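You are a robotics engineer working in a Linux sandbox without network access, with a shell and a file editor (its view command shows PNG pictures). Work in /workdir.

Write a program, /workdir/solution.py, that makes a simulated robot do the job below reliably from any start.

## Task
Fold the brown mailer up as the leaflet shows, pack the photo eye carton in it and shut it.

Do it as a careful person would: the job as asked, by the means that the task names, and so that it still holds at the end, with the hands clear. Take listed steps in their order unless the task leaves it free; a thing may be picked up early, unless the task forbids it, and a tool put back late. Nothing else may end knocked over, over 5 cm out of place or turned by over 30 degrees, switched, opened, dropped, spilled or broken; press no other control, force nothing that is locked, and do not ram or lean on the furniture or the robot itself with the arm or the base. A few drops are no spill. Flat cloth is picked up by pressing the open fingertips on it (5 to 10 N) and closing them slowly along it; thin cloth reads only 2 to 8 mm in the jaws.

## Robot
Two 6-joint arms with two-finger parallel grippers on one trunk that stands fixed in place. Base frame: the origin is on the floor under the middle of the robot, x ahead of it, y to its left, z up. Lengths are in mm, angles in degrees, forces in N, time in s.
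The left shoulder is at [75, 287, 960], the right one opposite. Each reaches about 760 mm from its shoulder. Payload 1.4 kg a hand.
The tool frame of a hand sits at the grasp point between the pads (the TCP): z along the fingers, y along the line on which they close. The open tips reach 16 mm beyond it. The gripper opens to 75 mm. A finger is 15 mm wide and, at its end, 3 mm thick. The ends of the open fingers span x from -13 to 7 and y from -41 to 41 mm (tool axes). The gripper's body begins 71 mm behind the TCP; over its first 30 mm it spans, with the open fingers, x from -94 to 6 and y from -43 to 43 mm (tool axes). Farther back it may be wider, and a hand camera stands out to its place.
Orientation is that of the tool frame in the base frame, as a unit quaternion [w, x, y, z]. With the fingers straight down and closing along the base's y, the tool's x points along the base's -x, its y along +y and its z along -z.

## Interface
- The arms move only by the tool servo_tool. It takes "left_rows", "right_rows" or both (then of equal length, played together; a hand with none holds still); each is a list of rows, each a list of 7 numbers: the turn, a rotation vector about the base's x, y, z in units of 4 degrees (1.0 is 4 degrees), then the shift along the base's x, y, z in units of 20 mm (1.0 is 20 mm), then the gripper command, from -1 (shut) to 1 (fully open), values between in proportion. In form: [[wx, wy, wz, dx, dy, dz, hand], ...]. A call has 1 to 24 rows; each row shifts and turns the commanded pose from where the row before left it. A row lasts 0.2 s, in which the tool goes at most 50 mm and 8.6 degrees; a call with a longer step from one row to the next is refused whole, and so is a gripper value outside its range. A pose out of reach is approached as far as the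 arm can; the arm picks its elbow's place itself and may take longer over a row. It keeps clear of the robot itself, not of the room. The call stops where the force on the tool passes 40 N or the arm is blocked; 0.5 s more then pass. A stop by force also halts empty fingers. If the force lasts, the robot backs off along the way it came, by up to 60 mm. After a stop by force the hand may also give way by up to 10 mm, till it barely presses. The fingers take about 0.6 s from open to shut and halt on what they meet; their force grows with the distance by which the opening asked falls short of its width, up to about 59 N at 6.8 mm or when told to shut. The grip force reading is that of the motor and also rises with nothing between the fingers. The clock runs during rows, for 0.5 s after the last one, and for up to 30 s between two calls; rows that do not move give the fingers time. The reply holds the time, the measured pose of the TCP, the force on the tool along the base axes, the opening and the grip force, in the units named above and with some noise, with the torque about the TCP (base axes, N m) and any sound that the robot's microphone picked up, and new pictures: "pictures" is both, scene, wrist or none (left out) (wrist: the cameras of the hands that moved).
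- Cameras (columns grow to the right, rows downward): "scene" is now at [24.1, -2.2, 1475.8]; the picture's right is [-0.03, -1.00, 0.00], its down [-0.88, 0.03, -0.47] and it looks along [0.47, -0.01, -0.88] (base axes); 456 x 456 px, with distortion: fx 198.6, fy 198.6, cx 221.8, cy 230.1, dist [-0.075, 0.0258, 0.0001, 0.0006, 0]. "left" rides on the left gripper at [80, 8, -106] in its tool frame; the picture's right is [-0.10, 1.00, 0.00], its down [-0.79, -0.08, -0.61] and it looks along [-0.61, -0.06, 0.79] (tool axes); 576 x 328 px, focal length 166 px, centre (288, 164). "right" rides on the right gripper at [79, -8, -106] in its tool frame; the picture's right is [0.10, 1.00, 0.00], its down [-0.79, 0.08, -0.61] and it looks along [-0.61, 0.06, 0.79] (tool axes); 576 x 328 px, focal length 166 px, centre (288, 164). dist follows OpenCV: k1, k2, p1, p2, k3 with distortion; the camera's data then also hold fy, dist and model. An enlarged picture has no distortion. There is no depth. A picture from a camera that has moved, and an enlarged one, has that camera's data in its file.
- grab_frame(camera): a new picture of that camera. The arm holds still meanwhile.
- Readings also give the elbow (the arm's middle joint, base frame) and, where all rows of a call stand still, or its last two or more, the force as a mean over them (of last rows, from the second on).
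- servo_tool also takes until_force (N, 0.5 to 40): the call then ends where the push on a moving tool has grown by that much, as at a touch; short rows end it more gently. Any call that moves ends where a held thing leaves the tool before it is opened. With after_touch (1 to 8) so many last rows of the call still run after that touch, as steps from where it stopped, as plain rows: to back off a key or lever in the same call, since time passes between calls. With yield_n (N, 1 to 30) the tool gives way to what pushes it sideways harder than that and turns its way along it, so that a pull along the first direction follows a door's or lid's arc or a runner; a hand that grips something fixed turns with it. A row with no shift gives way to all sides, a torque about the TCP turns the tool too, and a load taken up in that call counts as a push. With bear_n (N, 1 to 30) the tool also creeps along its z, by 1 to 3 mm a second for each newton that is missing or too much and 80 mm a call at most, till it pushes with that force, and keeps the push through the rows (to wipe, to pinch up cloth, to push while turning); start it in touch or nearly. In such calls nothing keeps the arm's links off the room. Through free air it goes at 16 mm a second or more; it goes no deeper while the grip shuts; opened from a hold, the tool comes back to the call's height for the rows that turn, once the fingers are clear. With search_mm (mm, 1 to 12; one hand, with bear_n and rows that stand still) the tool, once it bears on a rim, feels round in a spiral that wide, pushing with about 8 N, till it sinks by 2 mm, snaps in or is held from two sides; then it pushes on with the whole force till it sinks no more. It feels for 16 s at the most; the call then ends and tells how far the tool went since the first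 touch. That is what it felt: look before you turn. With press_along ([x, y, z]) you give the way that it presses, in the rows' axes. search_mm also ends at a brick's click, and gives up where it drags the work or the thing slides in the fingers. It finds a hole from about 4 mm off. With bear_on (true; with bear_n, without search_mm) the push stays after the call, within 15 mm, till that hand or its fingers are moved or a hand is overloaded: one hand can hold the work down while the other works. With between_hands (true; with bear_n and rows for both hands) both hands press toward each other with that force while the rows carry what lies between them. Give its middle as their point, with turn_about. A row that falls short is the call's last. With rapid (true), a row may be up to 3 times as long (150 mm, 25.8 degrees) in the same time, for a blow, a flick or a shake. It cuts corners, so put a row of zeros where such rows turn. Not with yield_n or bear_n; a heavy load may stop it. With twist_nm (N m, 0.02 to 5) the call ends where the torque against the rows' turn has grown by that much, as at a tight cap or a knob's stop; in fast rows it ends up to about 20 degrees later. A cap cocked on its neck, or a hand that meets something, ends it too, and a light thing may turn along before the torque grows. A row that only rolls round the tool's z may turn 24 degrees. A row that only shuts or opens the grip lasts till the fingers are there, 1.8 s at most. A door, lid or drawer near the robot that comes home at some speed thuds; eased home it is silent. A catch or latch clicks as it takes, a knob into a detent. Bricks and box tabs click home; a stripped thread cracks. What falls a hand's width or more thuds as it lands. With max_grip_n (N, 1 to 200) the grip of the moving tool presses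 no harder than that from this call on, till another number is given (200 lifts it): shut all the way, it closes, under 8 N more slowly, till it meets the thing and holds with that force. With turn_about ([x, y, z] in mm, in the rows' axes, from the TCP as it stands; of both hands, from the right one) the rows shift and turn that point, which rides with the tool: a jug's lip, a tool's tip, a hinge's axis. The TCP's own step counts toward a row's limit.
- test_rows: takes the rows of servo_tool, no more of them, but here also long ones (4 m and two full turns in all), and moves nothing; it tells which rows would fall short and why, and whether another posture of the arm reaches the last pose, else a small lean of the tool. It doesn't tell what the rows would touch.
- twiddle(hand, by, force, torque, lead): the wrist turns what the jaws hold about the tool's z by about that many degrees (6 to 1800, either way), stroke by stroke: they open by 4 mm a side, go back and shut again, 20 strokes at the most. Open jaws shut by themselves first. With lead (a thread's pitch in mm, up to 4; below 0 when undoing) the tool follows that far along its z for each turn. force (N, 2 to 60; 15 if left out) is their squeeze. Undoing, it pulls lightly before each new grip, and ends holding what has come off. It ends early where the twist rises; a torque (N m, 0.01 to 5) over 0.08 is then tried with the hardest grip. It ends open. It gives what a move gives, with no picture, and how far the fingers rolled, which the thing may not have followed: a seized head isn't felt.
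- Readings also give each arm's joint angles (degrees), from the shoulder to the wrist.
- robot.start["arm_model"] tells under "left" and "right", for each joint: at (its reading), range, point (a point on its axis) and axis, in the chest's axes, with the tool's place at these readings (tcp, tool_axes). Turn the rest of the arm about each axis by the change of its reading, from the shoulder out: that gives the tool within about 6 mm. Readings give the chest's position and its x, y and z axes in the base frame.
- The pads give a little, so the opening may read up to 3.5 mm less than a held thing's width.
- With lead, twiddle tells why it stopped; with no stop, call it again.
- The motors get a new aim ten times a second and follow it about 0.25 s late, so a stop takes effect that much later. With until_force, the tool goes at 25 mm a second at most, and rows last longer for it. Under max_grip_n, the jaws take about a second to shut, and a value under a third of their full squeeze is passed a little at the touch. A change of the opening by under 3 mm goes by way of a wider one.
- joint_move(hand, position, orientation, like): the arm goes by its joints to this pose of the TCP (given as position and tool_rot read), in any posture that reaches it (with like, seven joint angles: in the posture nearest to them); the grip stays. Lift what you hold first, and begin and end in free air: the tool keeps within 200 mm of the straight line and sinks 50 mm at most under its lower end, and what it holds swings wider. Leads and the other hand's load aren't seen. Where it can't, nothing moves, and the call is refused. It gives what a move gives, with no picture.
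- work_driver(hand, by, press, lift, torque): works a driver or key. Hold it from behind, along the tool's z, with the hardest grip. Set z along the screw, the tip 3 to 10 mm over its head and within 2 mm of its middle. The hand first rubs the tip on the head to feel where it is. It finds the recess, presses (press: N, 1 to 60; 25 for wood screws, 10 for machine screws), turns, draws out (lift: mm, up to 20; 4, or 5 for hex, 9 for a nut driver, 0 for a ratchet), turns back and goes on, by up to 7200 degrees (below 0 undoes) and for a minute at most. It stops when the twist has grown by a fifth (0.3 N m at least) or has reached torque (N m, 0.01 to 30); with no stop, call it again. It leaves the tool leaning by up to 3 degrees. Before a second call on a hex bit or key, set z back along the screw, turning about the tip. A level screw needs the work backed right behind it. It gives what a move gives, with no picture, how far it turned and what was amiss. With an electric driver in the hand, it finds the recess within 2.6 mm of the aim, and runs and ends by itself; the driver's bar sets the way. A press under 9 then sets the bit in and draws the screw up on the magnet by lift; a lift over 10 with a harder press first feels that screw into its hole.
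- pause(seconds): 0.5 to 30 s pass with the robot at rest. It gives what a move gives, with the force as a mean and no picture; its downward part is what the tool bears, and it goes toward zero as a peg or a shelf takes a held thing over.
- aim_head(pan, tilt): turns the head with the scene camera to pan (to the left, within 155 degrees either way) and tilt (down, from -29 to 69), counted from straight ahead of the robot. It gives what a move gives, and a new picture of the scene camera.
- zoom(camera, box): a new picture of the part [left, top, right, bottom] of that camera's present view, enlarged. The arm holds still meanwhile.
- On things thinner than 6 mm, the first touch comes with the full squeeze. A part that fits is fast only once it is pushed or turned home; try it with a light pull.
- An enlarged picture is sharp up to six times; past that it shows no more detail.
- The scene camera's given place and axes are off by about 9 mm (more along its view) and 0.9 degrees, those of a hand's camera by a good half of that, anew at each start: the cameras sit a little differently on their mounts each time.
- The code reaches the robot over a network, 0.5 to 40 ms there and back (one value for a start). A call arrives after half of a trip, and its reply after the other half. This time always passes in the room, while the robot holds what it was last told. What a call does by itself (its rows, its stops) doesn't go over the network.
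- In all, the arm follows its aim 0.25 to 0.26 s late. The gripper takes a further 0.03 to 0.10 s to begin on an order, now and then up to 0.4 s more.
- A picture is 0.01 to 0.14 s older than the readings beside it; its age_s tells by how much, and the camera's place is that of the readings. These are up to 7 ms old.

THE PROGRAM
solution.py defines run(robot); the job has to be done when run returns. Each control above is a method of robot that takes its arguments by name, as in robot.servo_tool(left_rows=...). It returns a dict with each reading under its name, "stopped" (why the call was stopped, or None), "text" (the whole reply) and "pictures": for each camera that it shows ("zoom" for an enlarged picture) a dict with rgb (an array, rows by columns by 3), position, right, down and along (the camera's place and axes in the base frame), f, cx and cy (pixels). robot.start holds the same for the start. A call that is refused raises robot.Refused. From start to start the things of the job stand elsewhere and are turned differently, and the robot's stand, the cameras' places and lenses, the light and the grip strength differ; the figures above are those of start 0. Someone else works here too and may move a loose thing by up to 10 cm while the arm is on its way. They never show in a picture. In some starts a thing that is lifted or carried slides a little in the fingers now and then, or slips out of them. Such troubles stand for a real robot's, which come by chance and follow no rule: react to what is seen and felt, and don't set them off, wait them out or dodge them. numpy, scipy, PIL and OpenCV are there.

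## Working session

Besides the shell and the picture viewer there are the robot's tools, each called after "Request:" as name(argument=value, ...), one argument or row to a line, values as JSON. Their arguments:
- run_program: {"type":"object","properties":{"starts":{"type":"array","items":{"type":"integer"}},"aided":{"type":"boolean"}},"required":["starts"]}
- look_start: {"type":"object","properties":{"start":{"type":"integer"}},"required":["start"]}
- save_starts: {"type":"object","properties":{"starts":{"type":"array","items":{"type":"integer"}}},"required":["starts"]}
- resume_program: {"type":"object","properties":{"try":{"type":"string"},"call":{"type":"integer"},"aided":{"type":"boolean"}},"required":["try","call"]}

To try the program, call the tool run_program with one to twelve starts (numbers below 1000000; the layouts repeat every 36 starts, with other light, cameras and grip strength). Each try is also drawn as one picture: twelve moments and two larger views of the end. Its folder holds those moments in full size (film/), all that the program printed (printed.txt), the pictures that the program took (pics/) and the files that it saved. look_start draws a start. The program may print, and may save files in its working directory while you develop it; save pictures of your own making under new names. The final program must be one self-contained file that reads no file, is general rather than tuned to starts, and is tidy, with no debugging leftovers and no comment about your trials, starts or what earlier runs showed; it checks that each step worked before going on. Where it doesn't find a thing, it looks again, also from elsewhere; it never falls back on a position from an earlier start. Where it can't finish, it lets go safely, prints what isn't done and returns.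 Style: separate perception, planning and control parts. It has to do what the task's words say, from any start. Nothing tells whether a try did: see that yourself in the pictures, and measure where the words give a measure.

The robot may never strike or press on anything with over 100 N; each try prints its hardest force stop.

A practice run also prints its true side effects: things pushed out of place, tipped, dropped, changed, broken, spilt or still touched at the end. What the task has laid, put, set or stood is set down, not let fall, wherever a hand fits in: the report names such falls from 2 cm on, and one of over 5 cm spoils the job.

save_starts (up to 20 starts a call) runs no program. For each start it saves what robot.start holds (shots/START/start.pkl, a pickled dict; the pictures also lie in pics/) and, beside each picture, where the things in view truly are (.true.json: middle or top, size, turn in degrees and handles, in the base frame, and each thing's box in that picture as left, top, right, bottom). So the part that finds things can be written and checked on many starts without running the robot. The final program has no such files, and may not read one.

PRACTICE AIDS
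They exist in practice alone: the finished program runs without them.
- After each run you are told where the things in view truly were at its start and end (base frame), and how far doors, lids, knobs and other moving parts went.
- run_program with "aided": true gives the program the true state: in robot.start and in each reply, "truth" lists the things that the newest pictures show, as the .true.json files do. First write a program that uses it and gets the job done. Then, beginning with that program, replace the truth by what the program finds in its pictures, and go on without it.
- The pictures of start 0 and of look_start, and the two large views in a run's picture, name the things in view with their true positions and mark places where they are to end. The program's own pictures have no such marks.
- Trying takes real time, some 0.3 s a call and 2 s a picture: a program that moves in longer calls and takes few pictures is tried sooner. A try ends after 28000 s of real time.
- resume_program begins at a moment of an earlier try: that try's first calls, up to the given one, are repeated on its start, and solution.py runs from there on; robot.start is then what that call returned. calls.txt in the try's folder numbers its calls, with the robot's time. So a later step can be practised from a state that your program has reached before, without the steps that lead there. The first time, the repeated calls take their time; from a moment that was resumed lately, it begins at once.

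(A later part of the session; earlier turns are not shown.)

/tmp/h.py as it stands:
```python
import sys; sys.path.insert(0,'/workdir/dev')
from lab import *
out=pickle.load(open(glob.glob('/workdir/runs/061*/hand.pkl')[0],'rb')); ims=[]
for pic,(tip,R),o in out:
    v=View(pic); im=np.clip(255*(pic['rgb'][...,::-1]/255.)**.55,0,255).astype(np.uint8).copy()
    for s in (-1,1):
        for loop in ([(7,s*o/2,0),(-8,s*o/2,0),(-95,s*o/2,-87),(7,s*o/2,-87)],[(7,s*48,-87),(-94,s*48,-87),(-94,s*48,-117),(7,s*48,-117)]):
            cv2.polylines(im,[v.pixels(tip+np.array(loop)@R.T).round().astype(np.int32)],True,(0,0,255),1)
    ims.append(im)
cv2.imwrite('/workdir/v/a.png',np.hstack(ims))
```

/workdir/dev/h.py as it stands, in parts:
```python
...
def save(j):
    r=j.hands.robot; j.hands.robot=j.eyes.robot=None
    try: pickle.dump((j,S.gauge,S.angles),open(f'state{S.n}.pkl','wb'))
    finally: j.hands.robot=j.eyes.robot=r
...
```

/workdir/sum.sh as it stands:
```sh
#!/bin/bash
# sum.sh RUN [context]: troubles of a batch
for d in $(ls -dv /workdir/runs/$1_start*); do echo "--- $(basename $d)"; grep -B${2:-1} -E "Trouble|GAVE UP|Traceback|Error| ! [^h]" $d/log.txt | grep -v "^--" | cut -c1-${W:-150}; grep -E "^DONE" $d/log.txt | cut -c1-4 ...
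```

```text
truly, at the start (base frame, mm): brown mailer middle [382.0, 86.0, 731.0], turned -81.0 degrees; photo eye carton middle [549.0, -175.0, 743.0], turned 117.0 degrees; brown mailer inside top [386.0, 86.0, 733.0], turned -81.0 degrees; brown mailer left outer wall middle [363.0, 204.0, 731.0], turned to -0.0 degrees (shut 90.0, open 0.0); brown mailer left wall top middle [358.0, 234.0, 731.0], turned to 0.0 degrees (shut 90.0, open 0.0); brown mailer left front ear middle [283.0, 185.0, 731.0], turned to -0.0 degrees (shut 90.0, open 0.0); brown mailer left inner wall middle [353.0, 262.0, 731.0], turned to 0.0 degrees (shut 90.0, open 0.0); brown mailer left back ear middle [444.0, 212.0, 731.0], turned to 0.0 degrees (shut 90.0, open 0.0); brown mailer front wall middle [301.0, 72.0, 731.0], turned to 0.0 degrees (shut 90.0, open 0.0); brown mailer back wall middle [465.0, 99.0, 731.0], turned to -0.0 degrees (shut 90.0, open 0.0); brown mailer left lid wing middle [529.0, 213.0, 731.0], turned to 0.0 degrees (shut 90.0, open 0.0); brown mailer lid middle [545.0, 113.0, 731.0], turned to -0.0 degrees (shut 90.0, open 0.0); brown mailer right outer wall middle [402.0, -33.0, 731.0], turned to -0.0 degrees (shut 90.0, open 0.0); brown mailer right front ear middle [321.0, -41.0, 731.0], turned to -0.0 degrees (shut 90.0, open 0.0); leaflet middle [594.0, 368.0, 863.0], turned -39.0 degrees; brown mailer right back ear middle [482.0, -14.0, 731.0], turned to 0.0 degrees (shut 90.0, open 0.0)
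truly, at the end (base frame, mm): brown mailer middle [386.0, 54.0, 731.0], turned -88.0 degrees; brown mailer inside top [390.0, 54.0, 733.0], turned -88.0 degrees; leaflet middle [594.0, 368.0, 863.0], turned -39.0 degrees; brown mailer left wall top middle [384.0, 145.0, 785.0], turned to 85.1 degrees (shut 90.0, open 0.0); brown mailer left front ear middle [349.0, 143.0, 759.0], turned to 89.4 degrees (shut 90.0, open 0.0); brown mailer left outer wall middle [383.0, 148.0, 758.0], turned to 89.5 degrees (shut 90.0, open 0.0); brown mailer left inner wall middle [384.0, 141.0, 759.0], turned to 94.1 degrees (shut 90.0, open 0.0); brown mailer left lid wing middle [384.0, 136.0, 763.0], turned to 89.5 degrees (shut 90.0, open 0.0); brown mailer left back ear middle [415.0, 145.0, 756.0], turned to 89.5 degrees (shut 90.0, open 0.0)
truly, parts that move: brown mailer left outer wall turns from 90 (shut) to 0 (open) degrees: -0 at the start, -0 to 90.5 on the way, 89.5 at the end; brown mailer left wall top turns from 90 (shut) to 0 (open) degrees: 0 at the start, 0 to 98.9 on the way, 85.1 at the end; brown mailer left front ear turns from 90 (shut) to 0 (open) degrees: -0 at the start, -7.4 to 157.3 on the way, 89.4 at the end; brown mailer left inner wall turns from 90 (shut) to 0 (open) degrees: 0 at the start, 0 to 110.2 on the way, 94.1 at the end; brown mailer left back ear turns from 90 (shut) to 0 (open) degrees: 0 at the start, -25.9 to 151 on the way, 89.5 at the end; brown mailer front wall turns from 90 (shut) to 0 (open) degrees: 0 at the start, -1.2 to 138.4 on the way, 84 at the end; brown mailer back wall turns from 90 (shut) to 0 (open) degrees: -0 at the start, -0.1 to 148.9 on the way, 91.4 at the end; brown mailer left lid wing turns from 90 (shut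) to 0 (open) degrees: 0 at the start, 0 to 172 on the way, 89.5 at the end

start 89: the program ran to its end; ended at 798 s after 460 calls; force stops 0; side effects: none; picture: runs/133_start89/film.png
truly, at the start (base frame, mm): brown mailer middle [414.0, 113.0, 731.0], turned -25.0 degrees; photo eye carton middle [643.0, -137.0, 743.0], turned 58.0 degrees; brown mailer inside top [416.0, 116.0, 733.0], turned -25.0 degrees; brown mailer left outer wall middle [305.0, 163.0, 731.0], turned to -0.0 degrees (shut 90.0, open 0.0); brown mailer left wall top middle [278.0, 175.0, 731.0], turned to 0.0 degrees (shut 90.0, open 0.0); brown mailer left front ear middle [276.0, 86.0, 731.0], turned to -0.0 degrees (shut 90.0, open 0.0); brown mailer left inner wall middle [252.0, 188.0, 731.0], turned to 0.0 degrees (shut 90.0, open 0.0); brown mailer left back ear middle [344.0, 235.0, 731.0], turned to 0.0 degrees (shut 90.0, open 0.0); brown mailer front wall middle [380.0, 37.0, 731.0], turned to 0.0 degrees (shut 90.0, open 0.0); brown mailer back wall middle [449.0, 188.0, 731.0], turned to -0.0 degrees (shut 90.0, open 0.0); brown mailer left lid wing middle [392.0, 305.0, 731.0], turned to 0.0 degrees (shut 90.0, open 0.0); brown mailer lid middle [483.0, 262.0, 731.0], turned to -0.0 degrees (shut 90.0, open 0.0); brown mailer right outer wall middle [523.0, 62.0, 731.0], turned to -0.0 degrees (shut 90.0, open 0.0); brown mailer right front ear middle [484.0, -10.0, 731.0], turned to -0.0 degrees (shut 90.0, open 0.0); brown mailer right back ear middle [553.0, 139.0, 731.0], turned to 0.0 degrees (shut 90.0, open 0.0); brown mailer right wall top middle [550.0, 50.0, 731.0], turned to 0.0 degrees (shut 90.0, open 0.0)
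truly, at the end (base frame, mm): brown mailer middle [391.0, 105.0, 731.0], turned -90.0 degrees; brown mailer inside top [395.0, 105.0, 733.0], turned -90.0 degrees; brown mailer left wall top middle [390.0, 195.0, 785.0], turned to 83.8 degrees (shut 90.0, open 0.0); brown mailer left front ear middle [357.0, 195.0, 758.0], turned to 89.5 degrees (shut 90.0, open 0.0); brown mailer left outer wall middle [390.0, 198.0, 758.0], turned to 89.5 degrees (shut 90.0, open 0.0); brown mailer left inner wall middle [390.0, 191.0, 759.0], turned to 95.4 degrees (shut 90.0, open 0.0); brown mailer left lid wing middle [390.0, 187.0, 763.0], turned to 89.3 degrees (shut 90.0, open 0.0); brown mailer left back ear middle [421.0, 195.0, 756.0], turned to 89.5 degrees (shut 90.0, open 0.0); brown mailer front wall middle [332.0, 104.0, 758.0], turned to 85.7 degrees (shut 90.0, open 0.0); brown mailer tuck flap middle [337.0, 104.0, 757.0], turned to 88.5 degrees (shut 90.0, open 0.0); brown mailer lid middle [391.0, 105.0, 782.0], turned to 90.9 degrees (shut 90.0, open 0.0)
truly, parts that move: brown mailer left outer wall turns from 90 (shut) to 0 (open) degrees: -0 at the start, -0 to 90.5 on the way, 89.5 at the end; brown mailer left wall top turns from 90 (shut) to 0 (open) degrees: 0 at the start, 0 to 99.3 on the way, 83.8 at the end; brown mailer left front ear turns from 90 (shut) to 0 (open) degrees: -0 at the start, -12 to 156.1 on the way, 89.5 at the end; brown mailer left inner wall turns from 90 (shut) to 0 (open) degrees: 0 at the start, 0 to 110.9 on the way, 95.4 at the end; brown mailer left back ear turns from 90 (shut) to 0 (open) degrees: 0 at the start, -28.6 to 151.4 on the way, 89.5 at the end; brown mailer front wall turns from 90 (shut) to 0 (open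) degrees: 0 at the start, -6.6 to 140.8 on the way, 85.7 at the end; brown mailer back wall turns from 90 (shut) to 0 (open) degrees: -0 at the start, -0.1 to 150 on the way, 91.4 at the end; brown mailer left lid wing turns from 90 (shut) to 0 (open) degrees: 0 at the start, 0 to 172 on the way, 89.3 at the end

start 79: the program ran to its end; ended at 943 s after 540 calls; force stops 0; side effects: none; picture: runs/133_start79/film.png
truly, at the start (base frame, mm): brown mailer middle [396.0, 133.0, 731.0], turned -56.0 degrees; photo eye carton middle [572.0, -61.0, 743.0], turned 79.0 degrees; brown mailer inside top [399.0, 135.0, 733.0], turned -56.0 degrees; brown mailer left wall top middle [312.0, 257.0, 731.0], turned to 0.0 degrees (shut 90.0, open 0.0); brown mailer left outer wall middle [328.0, 232.0, 731.0], turned to -0.0 degrees (shut 90.0, open 0.0); brown mailer left inner wall middle [295.0, 281.0, 731.0], turned to 0.0 degrees (shut 90.0, open 0.0); brown mailer left front ear middle [264.0, 182.0, 731.0], turned to -0.0 degrees (shut 90.0, open 0.0); brown mailer left back ear middle [399.0, 274.0, 731.0], turned to 0.0 degrees (shut 90.0, open 0.0); brown mailer front wall middle [327.0, 87.0, 731.0], turned to 0.0 degrees (shut 90.0, open 0.0); brown mailer back wall middle [465.0, 180.0, 731.0], turned to -0.0 degrees (shut 90.0, open 0.0); brown mailer left lid wing middle [476.0, 310.0, 731.0], turned to 0.0 degrees (shut 90.0, open 0.0); brown mailer lid middle [532.0, 225.0, 731.0], turned to -0.0 degrees (shut 90.0, open 0.0); brown mailer right outer wall middle [463.0, 34.0, 731.0], turned to -0.0 degrees (shut 90.0, open 0.0); brown mailer right front ear middle [392.0, -8.0, 731.0], turned to -0.0 degrees (shut 90.0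, open 0.0); brown mailer right back ear middle [528.0, 84.0, 731.0], turned to 0.0 degrees (shut 90.0, open 0.0); brown mailer tuck flap middle [596.0, 269.0, 731.0], turned to -0.0 degrees (shut 90.0, open 0.0)
truly, at the end (base frame, mm): brown mailer middle [400.0, 31.0, 731.0], turned -92.0 degrees; brown mailer inside top [404.0, 31.0, 733.0], turned -92.0 degrees; leaflet middle [629.0, 506.0, 863.0], turned -49.0 degrees; brown mailer left front ear middle [371.0, 123.0, 757.0], turned to 89.5 degrees (shut 90.0, open 0.0); brown mailer left wall top middle [403.0, 122.0, 785.0], turned to 81.8 degrees (shut 90.0, open 0.0); brown mailer left outer wall middle [403.0, 125.0, 758.0], turned to 89.5 degrees (shut 90.0, open 0.0)
truly, parts that move: brown mailer left wall top turns from 90 (shut) to 0 (open) degrees: 0 at the start, 0 to 99 on the way, 81.8 at the end; brown mailer left outer wall turns from 90 (shut) to 0 (open) degrees: -0 at the start, -0 to 90.5 on the way, 89.5 at the end; brown mailer left inner wall turns from 90 (shut) to 0 (open) degrees: 0 at the start, 0 to 112.1 on the way, 97.3 at the end; brown mailer left front ear turns from 90 (shut) to 0 (open) degrees: -0 at the start, -23.5 to 154.3 on the way, 89.5 at the end; brown mailer left back ear turns from 90 (shut) to 0 (open) degrees: 0 at the start, -28 to 151.3 on the way, 89.5 at the end; brown mailer front wall turns from 90 (shut) to 0 (open) degrees: 0 at the start, -6.1 to 145.5 on the way, 89 at the end; brown mailer back wall turns from 90 (shut) to 0 (open) degrees: -0 at the start, -0.1 to 149.7 on the way, 91.3 at the end; brown mailer left lid wing turns from 90 (shut) to 0 (open) degrees: 0 at the start, -0.4 to 172 on the way, 89.8 at the end
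```

```bash
cd /workdir && ./sum.sh 133 0
```

```text
--- 133_start40
DONE track 6.0 calls 475 real 976s cpu 79s sim 827s 

--- 133_start41
DONE track 6.0 raise_back:l32 calls 477 real 978s cpu 90s sim 833s 

--- 133_start47
DONE track 4.0 calls 455 real 815s cpu 53s sim 774s 

--- 133_start49
DONE track 8.0 calls 467 real 1029s cpu 94s sim 837s 

--- 133_start51
DONE track 9.0 raise_back:l34 calls 483 real 947s cpu 76s sim 831s 

--- 133_start72
DONE track 4.0 calls 461 real 991s cpu 99s sim 842s 

--- 133_start75
Trouble in the step "lock the side wall on the left": stopped in row 9 (left hand): the force on the tool passed its limit at 40 N (the readings are f
DONE track 6.0 calls 487 real 927s cpu 73s sim 833s 

--- 133_start79
Trouble in the step "fold the left wing": the hand has missed the side wall.
DONE track 6.0 calls 540 real 1067s cpu 94s sim 943s 

--- 133_start80
Trouble in the step "crease the front and back walls": the front wall is not between the fingers.
Trouble in the step "stand the front wall up": the front wall does not stand.
   #380 ! stopped in row 9 (right hand): the force on the tool passed its limit at 40 N (the readings are from after the
Trouble in the step "lock the side wall on the right": stopped in row 9 (right hand): the force on the tool passed its limit at 40 N (the readings are
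DONE track 6.0 calls 606 real 1192s cpu 106s sim 1051s 

--- 133_start82
DONE track 11.0 calls 501 real 1055s cpu 94s sim 878s 

--- 133_start86
DONE track 9.0 raise_back:l32 calls 469 real 832s cpu 51s sim 791s 

--- 133_start89
DONE track 12.0 calls 460 real 853s cpu 59s sim 798s 
```

```bash
cd /workdir && ls runs/133_start80/film | tail -4; python3 - <<'EOF'
from PIL import Image
import glob
ims=[]
for s in (40,41,47,49,51,72,75,79,80,82,86,89):
    f=sorted(glob.glob(f'/workdir/runs/133_start{s}/pics/*.png'))[-1]
    ims.append(Image.open(f).resize((300,300)))
o=Image.new('RGB',(1800,600))
for i,m in enumerate(ims): o.paste(m,(i%6*300,i//6*300))
o.save('/workdir/v/a.png')
EOF
grep -B9 -A3 "Trouble" runs/133_start75/log.txt | cut -c1-140; echo; grep -B8 -A3 "Trouble" runs/133_start79/log.txt | cut -c1-140; echo;  grep -B7 -A2 "Trouble" runs/133_start80/log.txt | cut -c1-140
```

```text
08_561s.png
09_692s.png
10_954s.png
11_1051s.png
 #227 l [ 98.1 -16.3  93.7] e [ 1.1 -0.3 -1.3] 2d o0.2 g40 f5 
 #228 l [ 68.1 -15.1  71.9] e [7.2 0.9 0.4] 2d o0.2 g40 f7 
 #229 l [ 70.8 -13.3  58.9] e [-6.2 -3.3  0.9] 1d o56.1 g0 f3 
 #230 l [ 74.3 -11.7  33.2] e [-2.2 -5.7  5.2] 1d o41.5 g0 f7 
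 #231 l [79.1 -7.6 21.5] e [-2.4 -1.6  1.5] 1d o33.2 g2 f7 
 #232 l [88.6 -5.8 25.7] e [-1.9  0.2  1.1] 0d o9.9 g13 f1 
   #233 ! heard: click, click stopped in row 9 (left hand): the force on the tool passed its limit at 40 N (the readings are from after the 
   stop l [92.7 -8.1  5.7] F [-0.4 -1.   2. ] q [ 48.  50.  85.  45. 107.  61.] in follow
   stop r [ 63.6 -57.3  21.9] F [-1.  -1.3  1.1] q [ 13.  26. 131.  22.  56. -91.] in follow
Trouble in the step "lock the side wall on the left": stopped in row 9 (left hand): the force on the tool passed its limit at 40 N (the read
#242 look attempt -0.53 0.85 err[-0.   0.4]-0.2 mv[2. 1.]-0 F83/87
#243 look side_stands 0.90 err[-0.2  0.3]-0.3 mv[ 0. -0.]0 B87/86 LF89/? LB90/? Lo89/?
#244 look side_stands 0.91 err[-0.2  0.3]-0.3 mv[ 0. -0.]0 B87/86 LF90/? LB90/? Lo89/?

#377 look bring 0.90 err[-0.4  1.5]0.2 mv[ 0. -1.]-1 F90/90
 #378 l [ 49.3 -57.1  23.3] e [ 0.9 -0.4 -0. ] 1d o24.3 g0 f1 
 #379 l [ 78.3 -50.7  87.5] e [-0.   6.3 -0.8] 1d o24.3 g0 f4 
#381 look lean_on 0.91 err[-0.3  1.4]0.2 mv[ 0. -1.]-0 
 #387 r [81.9 14.6 69.3] e [-2.1 -1.4 -0.7] 0d o0.1 g41 f4 
 #388 r [78.4 14.6 57.1] e [-5.6 -1.4 -2.9] 0d o0.1 g41 f3 
 #389 r [79.2  6.9 52.3] e [-4.8 -9.1 -7.7] 2d o0.1 g41 f8 
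#391 look lean_on 0.92 err[-0.7  1. ]0.5 mv[ 3. -2.]-1 
Trouble in the step "fold the left wing": the hand has missed the side wall.
#395 look attempt 0.91 err[-0.5  1.4]0.6 mv[ 1. -1.]-1 F90/?
#396 look lean_on 0.91 err[-0.5  1.4]0.6 mv[ 0. -1.]-1 
 #401 r [83.9 16.  69.9] e [-0.1 -0.  -0.1] 0d o0.1 g40 f4 

== #59 crease_walls t262
#60 look pinch_front 0.98 err[0.  0.5]-0.0 mv[-0. -0.]0 
#62 look slide_to_edge 0.91 err[0.2 0.8]-0.3 mv[-0. -1.]0 
#70 look slide_to_edge 0.98 err[0.2 0.3]-0.0 mv[-5.  4.]-3 
#82 look calibrate 0.98 err[0.3 0.3]-0.0 mv[-0. -0.]0 
#94 look calibrate 0.98 err[0.2 0.3]-0.0 mv[-0. -0.]0 
#112 look pinch_front -0.42 -0.34 0.10 0.39 err[-1.2  6.6]-2.4 mv[-10.  30.]9 F12/22
Trouble in the step "crease the front and back walls": the front wall is not between the fingers.
#118 look attempt 0.98 err[0.6 1. ]-0.3 mv[ 1. -4.]2 F8/8
#119 look pinch_front 0.99 err[0.6 0.9]-0.3 mv[-1. -1.]0 
--
 #219 r [ 77.  -57.3   3.8] e [  0.8 -30.5 -21.7] 6d o0.0 g45 f11 
 #220 r [ 77.3 -56.5   3.8] e [  1.2 -31.6 -19. ] 6d o0.0 g45 f11 
 #221 r [ 72.7 -60.2   5.9] e [ -3.5 -32.1 -21.1] 7d o0.0 g45 f3 
 #222 r [ 82.2 -73.3  79.2] e [ 2.2 -2.  -1.9] 1d o0.0 g45 f2 
 #223 l [39.4 20.4  7.7] e [ 1.4  5.4 -4.3] 1d o0.2 g45 f4 
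 #224 l [154.7   3.   87.7] e [ 4.7  3.  -2.3] 1d o0.2 g46 f4 
#226 look raise_front 0.88 err[0.5 0.6]-0.4 mv[0. 5.]4 F66/66 LF2/? RF1/0
Trouble in the step "stand the front wall up": the front wall does not stand.
#228 look attempt 0.89 err[0.7 0.6]-0.4 mv[-1. -1.]0 F66/66
#229 look pinch_front 0.88 err[0.7 0.6]-0.4 mv[-1. -1.]0 
--
 #376 r [88.9 -7.4 26.1] e [-1.6 -1.4 -3.3] 1d o9.3 g22 f2 
 #377 r [90.2 -8.6  6.8] e [-2.3 -2.6 -5.2] 1d o12.3 g1 f5 
 #378 r [91.5 -8.1 15.7] e [ 4.5 -2.1 -5.3] 1d o26.2 g0 f3 
 #379 r [89.6 -6.2 16.6] e [-0.9 -0.2 -2.1] 1d o9.7 g31 f4 
   #380 ! stopped in row 9 (right hand): the force on the tool passed its limit at 40 N (the readings are from after the
   stop l [ 51.5 -58.8  19.5] F [-0.1 -0.4  3.5] q [ 14.  22. 136.  11.  55. -83.] in follow
   stop r [92.2 -7.7  6.2] F [-0.2 -0.7  2.8] q [ 47.  53.  80.  44. 105.  57.] in follow
Trouble in the step "lock the side wall on the right": stopped in row 9 (right hand): the force on the tool passed its limit at 40 N (the re
#390 look attempt -0.30 0.53 err[-0.7  1.6]-0.3 mv[-3. -3.]1 F85/88
#394 look side_stands 0.59 0.58 0.59 0.57 err[-0.6  1.8]-0.2 mv[ 1. -2.]0 B87/? RF85/? RB85/? Ro89/? Ri-27/?
```

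View /workdir/v/a.png

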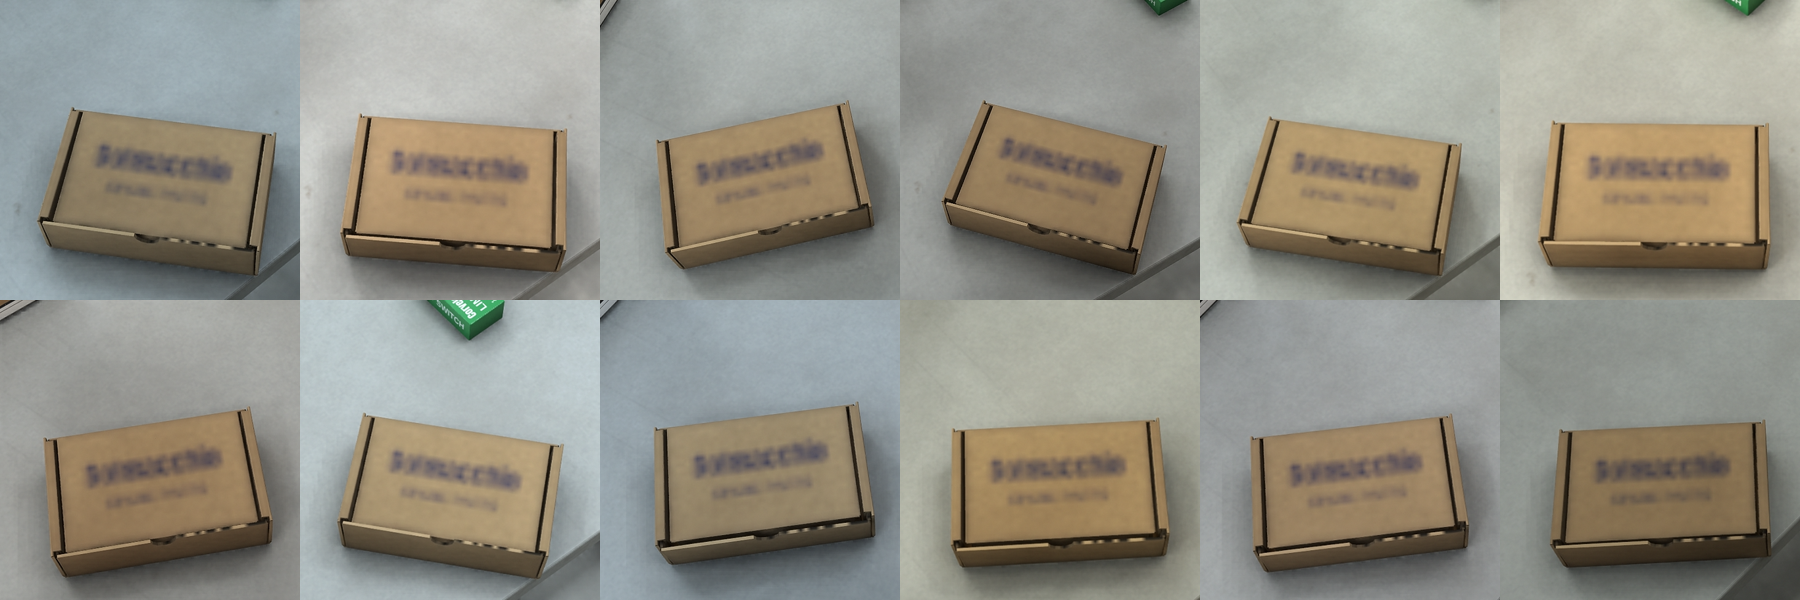

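```bash
cd /workdir && echo HOLD; for s in 40 41 47 49 51 72 75 79 80 82 86 89; do grep -B3 "look lean_on" runs/133_start$s/log.txt | grep -E "^ #[0-9]+ [lr] \[ ?[789][0-9.]+ +[0-9.]+ +[56][0-9.]+\]" | awk '{$1="";print}' | cut -c1-44 | tr '\n' '|'; echo; done | sed 's/  */ /g; s/e \[[^]]*\]//g; s/[0-9]d o[0-9.]*//g' | cut -c1-200; echo; sed -n '/== .*raise_front/,/Trouble/p' runs/133_start80/log.txt | tail -22 | cut -c1-90; echo; sed -n '/#394/,/== /p' runs/133_start80/log.txt | cut -c1-120
```

```text
HOLD
 r [83.9 16.5 69.3]  | r [84.2 15.8 60.3]  | r [84.5 14.2 58.3]  | l [87.7 12.9 57.5]  | l [88.9 11.8 53.3]  |
 r [85.5 13.7 68.9]  | r [85.2 13. 60.4]   | r [85.2 11.2 58.6]  | r [84.9 14. 69.7]  | l [88.8 12.5 66.5]  | l [87.5 12.5 58.3]  | l [89.9 12.7 56.1]  |
 r [84.9 14. 68.7]  | r [84.8 14.2 60.3]  | r [84.6 12.8 59.1]  | l [89.1 13.3 66.5]  | l [88.6 14.3 58.1]  | l [90. 13.7 54.2]  |
 r [83.3 16.1 69.5]  | r [87.3 11.6 57.4]  | l [89.2 15.8 66.9]  | l [88.6 13. 57.9]   | l [90.2 12.7 54.9]  |
 r [83.6 13.5 68.6]  | r [82.2 12.8 59.3]  | r [82.5 10.5 57.1]  | l [88.6 14.8 66.2]  | l [88.4 11.6 57.6]  | l [89.3 11. 55.3]  |
 r [86.8 12.3 67.2]  | r [85.8 13.5 60.2]  | r [85.3 10.5 57.8]  | l [89.8 13.3 66.2]  | l [90.4 13.5 56.9]  | l [90.6 12.5 52.7]  |
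 r [85.1 12.8 59.6]  | l [89. 15.9 67.1]   g| l [88. 12.9 58.6]   |
 r [85. 12.9 66.9]  | r [80.9 14.6 60.8]  | r [81.5 10.9 57.6]  | r [78.1 11.6 69.9]  | r [81.9 14.6 69.3]  | r [78.4 14.6 57.1]  | r [79.2 6.9 52.3]  | r [83.9 16. 69.9]  | r [81.4 15.9 60.5]  | r [8
 r [84.3 12. 60.5]   | r [85.5 12.1 58.9]  | l [89.7 14.4 57.8]  | l [91. 14.2 53.2]  |
 r [84.8 16.2 69.4]  | r [85. 13.5 60.2]   | r [83.7 11. 58.6]  | l [88.9 12.5 66.2]  | l [90.1 13.1 56.1]  | l [91.5 13.7 53.2]  |
 r [83.4 15.5 61.2]  | r [83.7 14.2 59.4]  | l [88.3 14.6 67.5]  | l [86.6 12.8 57.5]  | l [89.5 12.9 53.5]  |
 r [84.1 15.2 69.6]  | r [84. 14.3 60.6]   | r [83.9 11.7 58.5]  | r [84. 14.6 69.6]  | l [87.7 11.6 57.2]  | l [90.2 11.2 53.5]  |

== #186 raise_front t467
 #187 r [ 62.1 -52.6  25.4] e [ 0.6 -0.2  0.4] 0d o2.4 g59 f9 
 #188 r [ 61.4 -68.5  22.8] e [-0.1 -0.1  0.7] 1d o2.4 g59 f4 
 #189 l [101.   11.3  98. ] e [ 1.  -0.7 -2. ] 1d o0.2 g45 f3 
 #194 l [38.1 15.1 14.9] e [0.1 0.1 0.9] 0d o0.2 g46 f3 
 #195 l [35.3 13.2  5.3] e [-2.7 -1.8  3.3] 1d o0.2 g45 f6 
 #196 l [37.1  9.4  2.9] e [-0.9 -5.6  0.9] 1d o0.2 g45 f9 
 #197 r [ 63.6 -91.5  58.6] e [ 2.1  1.5 -1.3] 1d o20.4 g0 f4 
 #203 r [ 79.8 -99.3  26.9] e [-0.2 -2.  -2.2] 1d o0.0 g45 f3 
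 #210 r [ 81.3 -52.7  48. ] e [1.3 0.7 0.4] 0d o0.0 g45 f7 
 #216 r [ 79.9 -28.   36.5] e [-0.1 -0.7 -0.7] 0d o0.0 g45 f8 
#217 look raise_front 0.84 err[0.3 0.3]-0.4 mv[-1.  4.]7 F131/120
 #218 r [ 76.2 -49.7  27. ] e [ -0.  -10.8  -8.4] 2d o0.0 g46 f5 
 #219 r [ 77.  -57.3   3.8] e [  0.8 -30.5 -21.7] 6d o0.0 g45 f11 
 #220 r [ 77.3 -56.5   3.8] e [  1.2 -31.6 -19. ] 6d o0.0 g45 f11 
 #221 r [ 72.7 -60.2   5.9] e [ -3.5 -32.1 -21.1] 7d o0.0 g45 f3 
 #222 r [ 82.2 -73.3  79.2] e [ 2.2 -2.  -1.9] 1d o0.0 g45 f2 
 #223 l [39.4 20.4  7.7] e [ 1.4  5.4 -4.3] 1d o0.2 g45 f4 
 #224 l [154.7   3.   87.7] e [ 4.7  3.  -2.3] 1d o0.2 g46 f4 
#226 look raise_front 0.88 err[0.5 0.6]-0.4 mv[0. 5.]4 F66/66 LF2/? RF1/0
Trouble in the step "stand the front wall up": the front wall does not stand.

#394 look side_stands 0.59 0.58 0.59 0.57 err[-0.6  1.8]-0.2 mv[ 1. -2.]0 B87/? RF85/? RB85/? Ro89/? Ri-27/?
#398 look pinch_front 0.60 0.58 0.60 0.58 err[-0.5  1.8]-0.2 mv[ 1. -2.]0 
 #401 l [ 47.7 -62.8  66.6] e [-0.3  0.2 -0.1] 0d o39.9 g0 f4 
 #402 l [ 48.4 -63.2  25.6] e [ 0.4 -4.2 -1.3] 1d o39.9 g0 f3 
 #403 l [ 46.9 -59.   26.7] e [-1.1  0.1 -0.2] 0d o2.3 g59 f3 
 #404 l [ 46.6 -57.2  25.2] e [-1.4 -0.7 -1.8] 1d o2.3 g59 f6 
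#405 look pinch_front 0.64 err[-0.3  1.7]-0.1 mv[ 1. -1.]0 F88/89 Rt24/79 Ri-27/100
 #408 r [217.3   8.1  14.4] e [-0.7  0.1 -0.6] 0d o0.0 g46 f4 
 #409 r [180.    6.4  40.1] e [ 0.  -1.6  0.1] 0d o0.0 g45 f2 
 #410 r [94.9 -2.2 95.8] e [-3.1 -2.2  0.3] 2d o0.0 g45 f4 
 #411 r [109.6  69.2  87.8] e [ 6.  -4.2 -5.2] 3d o74.8 g0 f7 
 #412 r [106.   11.8  92. ] e [ 2.4  6.4 -1. ] 1d o74.8 g0 f6 
 #413 r [ 95.3 -16.5  95.5] e [-1.7 -0.5  0.5] 2d o0.0 g44 f4 
 #414 r [ 76.2 -10.4  70.3] e [15.3  5.6 -1.2] 4d o0.0 g44 f7 
 #415 r [ 69.9 -13.7  55.5] e [-7.1 -3.7 -2.5] 1d o56.0 g0 f2 
 #416 r [ 80.1 -11.6  22.3] e [ 3.6 -5.6 -5.7] 1d o40.5 g0 f8 
 #417 r [84.7 -9.5 16.7] e [ 3.2 -3.5 -3.3] 1d o33.1 g0 f5 
 #418 r [ 82.3 -10.5  18.4] e [-8.2 -4.5 -1.3] 2d o9.5 g32 f3 
   #419 ! heard: click, click
 #419 r [ 83.7 -11.    5.8] e [-8.8 -5.   0.8] 2d o12.5 g0 f4 
 #420 r [ 89.  -10.6  16.8] e [ 2.  -4.6 -4.2] 1d o26.1 g0 f4 
 #421 r [204.3 -10.4 123. ] e [ 4.3 -0.4 -2. ] 2d o35.1 g0 f4 
#422 look side_stands 0.67 err[-0.6  1.3]-0.3 mv[-7. -1.]2 B90/90 RF89/90 RB90/? Ro89/?
== #422 pack t903
```

```bash
cd /workdir && for s in 40 41 47 49 51 72 75 79 80 82 86 89; do echo -n "$s: "; grep -E "look fold_wing" runs/133_start$s/log.txt | grep -oE "[LR]w-?[0-9]+/[-0-9?]+" | tr '\n' ' '; echo -n " | cycles "; awk '/== .*lock_side/{n=0} / o(8|9|10|11)\.[0-9] g/{n++} /click, click/{printf "%d ", n}' runs/133_start$s/log.txt; echo -n " | "; grep -E "look raise_front" runs/133_start$s/log.txt | grep -oE " F[0-9]+/[0-9?]+" | tr '\n' ' '; grep -A4 -E "look raise_front.* F1" runs/133_start$s/log.txt | grep -E "^ #" | sed -n 3p | cut -c6-60; done
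```

```text
40: Lw0/? Lw47/? Lw92/90 Rw-1/? Rw50/? Rw87/90  | cycles 1 1  |  F131/132  F80/?  r [ 78.  -21.2  25.2] e [ 0.3 -6.8 -4.7] 2d o0.0 g38 f
41: Lw1/? Lw47/? Lw93/92 Rw-0/? Rw48/? Rw98/102  | cycles 1 3  |  F131/134  F80/?  r [ 74.7 -18.8  27.7] e [-1.  -2.4 -0.9] 0d o0.1 g46 f
47: Lw-0/? Lw48/? Lw94/93 Rw0/? Rw49/? Rw91/90  | cycles 1 1  |  F126/130  F80/83  r [ 77.3 -21.4  26.1] e [ 1.1 -2.2 -0.6] 1d o0.0 g44 f
49: Lw-0/? Lw47/? Lw90/89 Rw-0/? Rw49/? Rw87/89  | cycles 1 1  |  F127/131  F78/?  r [ 77.6 -29.6  21.4] e [  0.8 -15.5  -8.7] 3d o0.0 g4
51: Lw-0/? Lw48/? Lw98/97 Rw-0/? Rw49/? Rw88/91  | cycles 1 2  |  F130/133  F78/?  r [ 79.2 -27.2  22.7] e [  0.2 -13.9  -7.9] 3d o0.0 g4
72: Lw-0/? Lw47/? Lw87/86 Rw-0/? Rw48/? Rw94/90  | cycles 1 1  |  F128/127  F73/?  r [ 76.8 -45.7  14.3] e [  1.1 -25.7 -11.9] 5d o0.0 g4
75: Lw0/? Lw48/? Lw91/90 Rw-1/? Rw48/? Rw91/89  | cycles 1 1  |  F130/133  F78/81  r [ 75.4 -31.3  23.8] e [ -1.3 -16.3  -5.7] 3d o0.0 g4
79: Lw-0/? Lw0/? Lw-1/? Lw48/? Lw92/90 Rw0/? Rw49/? Rw95/93  | cycles 2 1  |  F130/134  F79/82  r [ 76.4 -24.9  23.8] e [-1.2 -8.8 -4.9] 2d o0.0 g41 f
80: Lw0/? Lw48/? Lw94/92 Rw0/? Rw49/? Rw91/90  | cycles 1 3  |  F131/120  F66/66  F130/134  F80/84  r [ 77.3 -56.5   3.8] e [  1.2 -31.6 -19. ] 6d o0.0 g4
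82: Lw0/? Lw47/? Lw91/90 Rw-1/? Rw48/? Rw91/89  | cycles 1 2  |  F126/128  F75/?  r [ 73.2 -42.4  16.5] e [ -0.8 -20.9  -8.6] 4d o0.0 g4
86: Lw0/? Lw47/? Lw91/90 Rw-1/? Rw49/? Rw91/90  | cycles 1 1  |  F128/131  F76/?  r [ 79.4 -40.1  18.5] e [  1.5 -21.2  -8.4] 4d o0.0 g4
89: Lw-0/? Lw49/? Lw91/90 Rw-1/? Rw49/? Rw88/90  | cycles 1 1  |  F130/132  F76/?  r [ 75.3 -35.3  17.7] e [  0.  -18.3 -10.5] 4d o0.1 g4
```

```bash
cd /workdir; ls v | head -40; ls runs/001*/pics runs/001* | head -30; for s in 40 41 47 49 51 72 75 79 80 82 86 89; do echo -n "$s: "; grep " carton " runs/133_start$s/log.txt | awk '{printf "%s:", substr($3,1,6); for(i=4;i<=7;i++) if($i ~ /^[\[0-9-]/ && n++<99) printf "%s", $i; printf " "}' | sed 's/26 / /g; s/find_c/f/g; s/carton/w/g; s/\.\]/]/g' | cut -c1-210; echo; done
```

```text
017_start16.png
017_start5.png
a.png
a1.png
a2.png
b.png
blank_raw.png
40: f:[670.-97.38] f:[673.-95.38] w: f:[673.-95.38] w:[673.-95.38] f:[576.-168.235] f:[576.-168.235] w:[578.-160.238] w:[417.85.84] 

41: f:[581.-115.30] f:[583.-112.30] w:[583.-112.30] f:[629.-200.20] w: f:[629.-200.20] w:[632.-197.20] w:[374.48.95] 

47: f:[526.-285.169] f:[531.-282.169] w: f:[531.-282.169] w:[533.-281.168] w:[370.3.81] 

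49: f:[552.-62.231] f:[554.-60.52] w:[556.-58.53] f:[621.-148.41] w: f:[621.-148.41] w:[625.-145.42] w:[376.113.-92] 

51: f:[685.-91.37] f:[686.-88.217] w: f:[686.-88.217] w:[608.-111.38] f:[603.-117.35] w:[606.-111.215] w:[397.108.89] 

72: f:[563.-114.92] f:[573.-113.80] w:[573.-113.80] f:[618.-241.245] w: f:[618.-241.245] w:[621.-235.245] w:[403.26.87] 

75: f:[607.-224.89] f:[612.-222.86] w:[617.-134.82] f:[612.-222.86] w:[616.-218.87] f:[554.-223.268] f:[554.-223.268] w:[555.-218.88] w:[389.-8.-91] 

79: f:[573.-64.272] f:[581.-62.79] w:[581.-62.79] f:[642.-234.60] w: f:[642.-234.60] w:[644.-230.62] w:[414.22.265] 

80: f:[579.-169.8] f:[584.-168.8] w:[588.-165.187] f:[632.-296.-6] w: f:[632.-296.-6] w:[638.-293.174] w:[385.14.261] 

82: f:[521.-153.28] f:[524.-151.28] w:[524.-151.28] f:[630.-288.60] w: f:[630.-288.60] w:[581.-394.-1109] f:[630.-288.60] w:[581.-395.-928] f:[630.-288.60] w:[613.-388.491] f:[630.-288.60] w:[630.-288.60] w:[377.54

86: f:[533.-188.120] f:[535.-186.117] w: f:[542.-184.112] w:[542.-184.112] w:[376.28.-89] 

89: f:[632.-139.55] f:[636.-136.57] w: f:[636.-136.57] w:[638.-133.239] w:[387.91.90] 
ls: cannot access 'runs/001*/pics': No such file or directory
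ls: cannot access 'runs/001*': No such file or directory
```

```bash
cd /workdir && ls && wc -l src/*.py && cat build.py && cat sum.sh && cat stub_batch.py
```

```text
build.py
data
dev
fallback_v1.py
last.sh
pics
runs
sh2.sh
shots
show.sh
solution.py
src
start0
stub_batch.py
sum.sh
tools
v
   111 src/a_geom.py
   167 src/b_card.py
   139 src/c_arm.py
   362 src/d_see.py
   584 src/e_strokes.py
   273 src/f_places.py
   234 src/g_ctl.py
   494 src/h_job.py
  2364 total
import glob,sys
src=''.join(open(f).read() for f in sorted(glob.glob('/workdir/src/[a-z]_*.py')))
open('/workdir/dev/sol.py','w').write(src)
if len(sys.argv)>1: open('/workdir/solution.py','w').write(src)
print(len(src.split('\n')),'lines')
#!/bin/bash
# sum.sh RUN [context]: troubles of a batch
for d in $(ls -dv /workdir/runs/$1_start*); do echo "--- $(basename $d)"; grep -B${2:-1} -E "Trouble|GAVE UP|Traceback|Error| ! [^h]" $d/log.txt | grep -v "^--" | cut -c1-${W:-150}; grep -E "^DONE" $d/log.txt | cut -c1-4 | tr '\n' ' '; tail -2 $d/log.txt | tr '\n' ' '| cut -c1-170; echo; done
import sys; sys.path.insert(0,'/workdir/dev')
from h import *
def run(robot):
    go(robot,tries=4,verbose=('raise_front','lock_side_l','lock_side_r','fold_wing_l','fold_wing_r'))
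```

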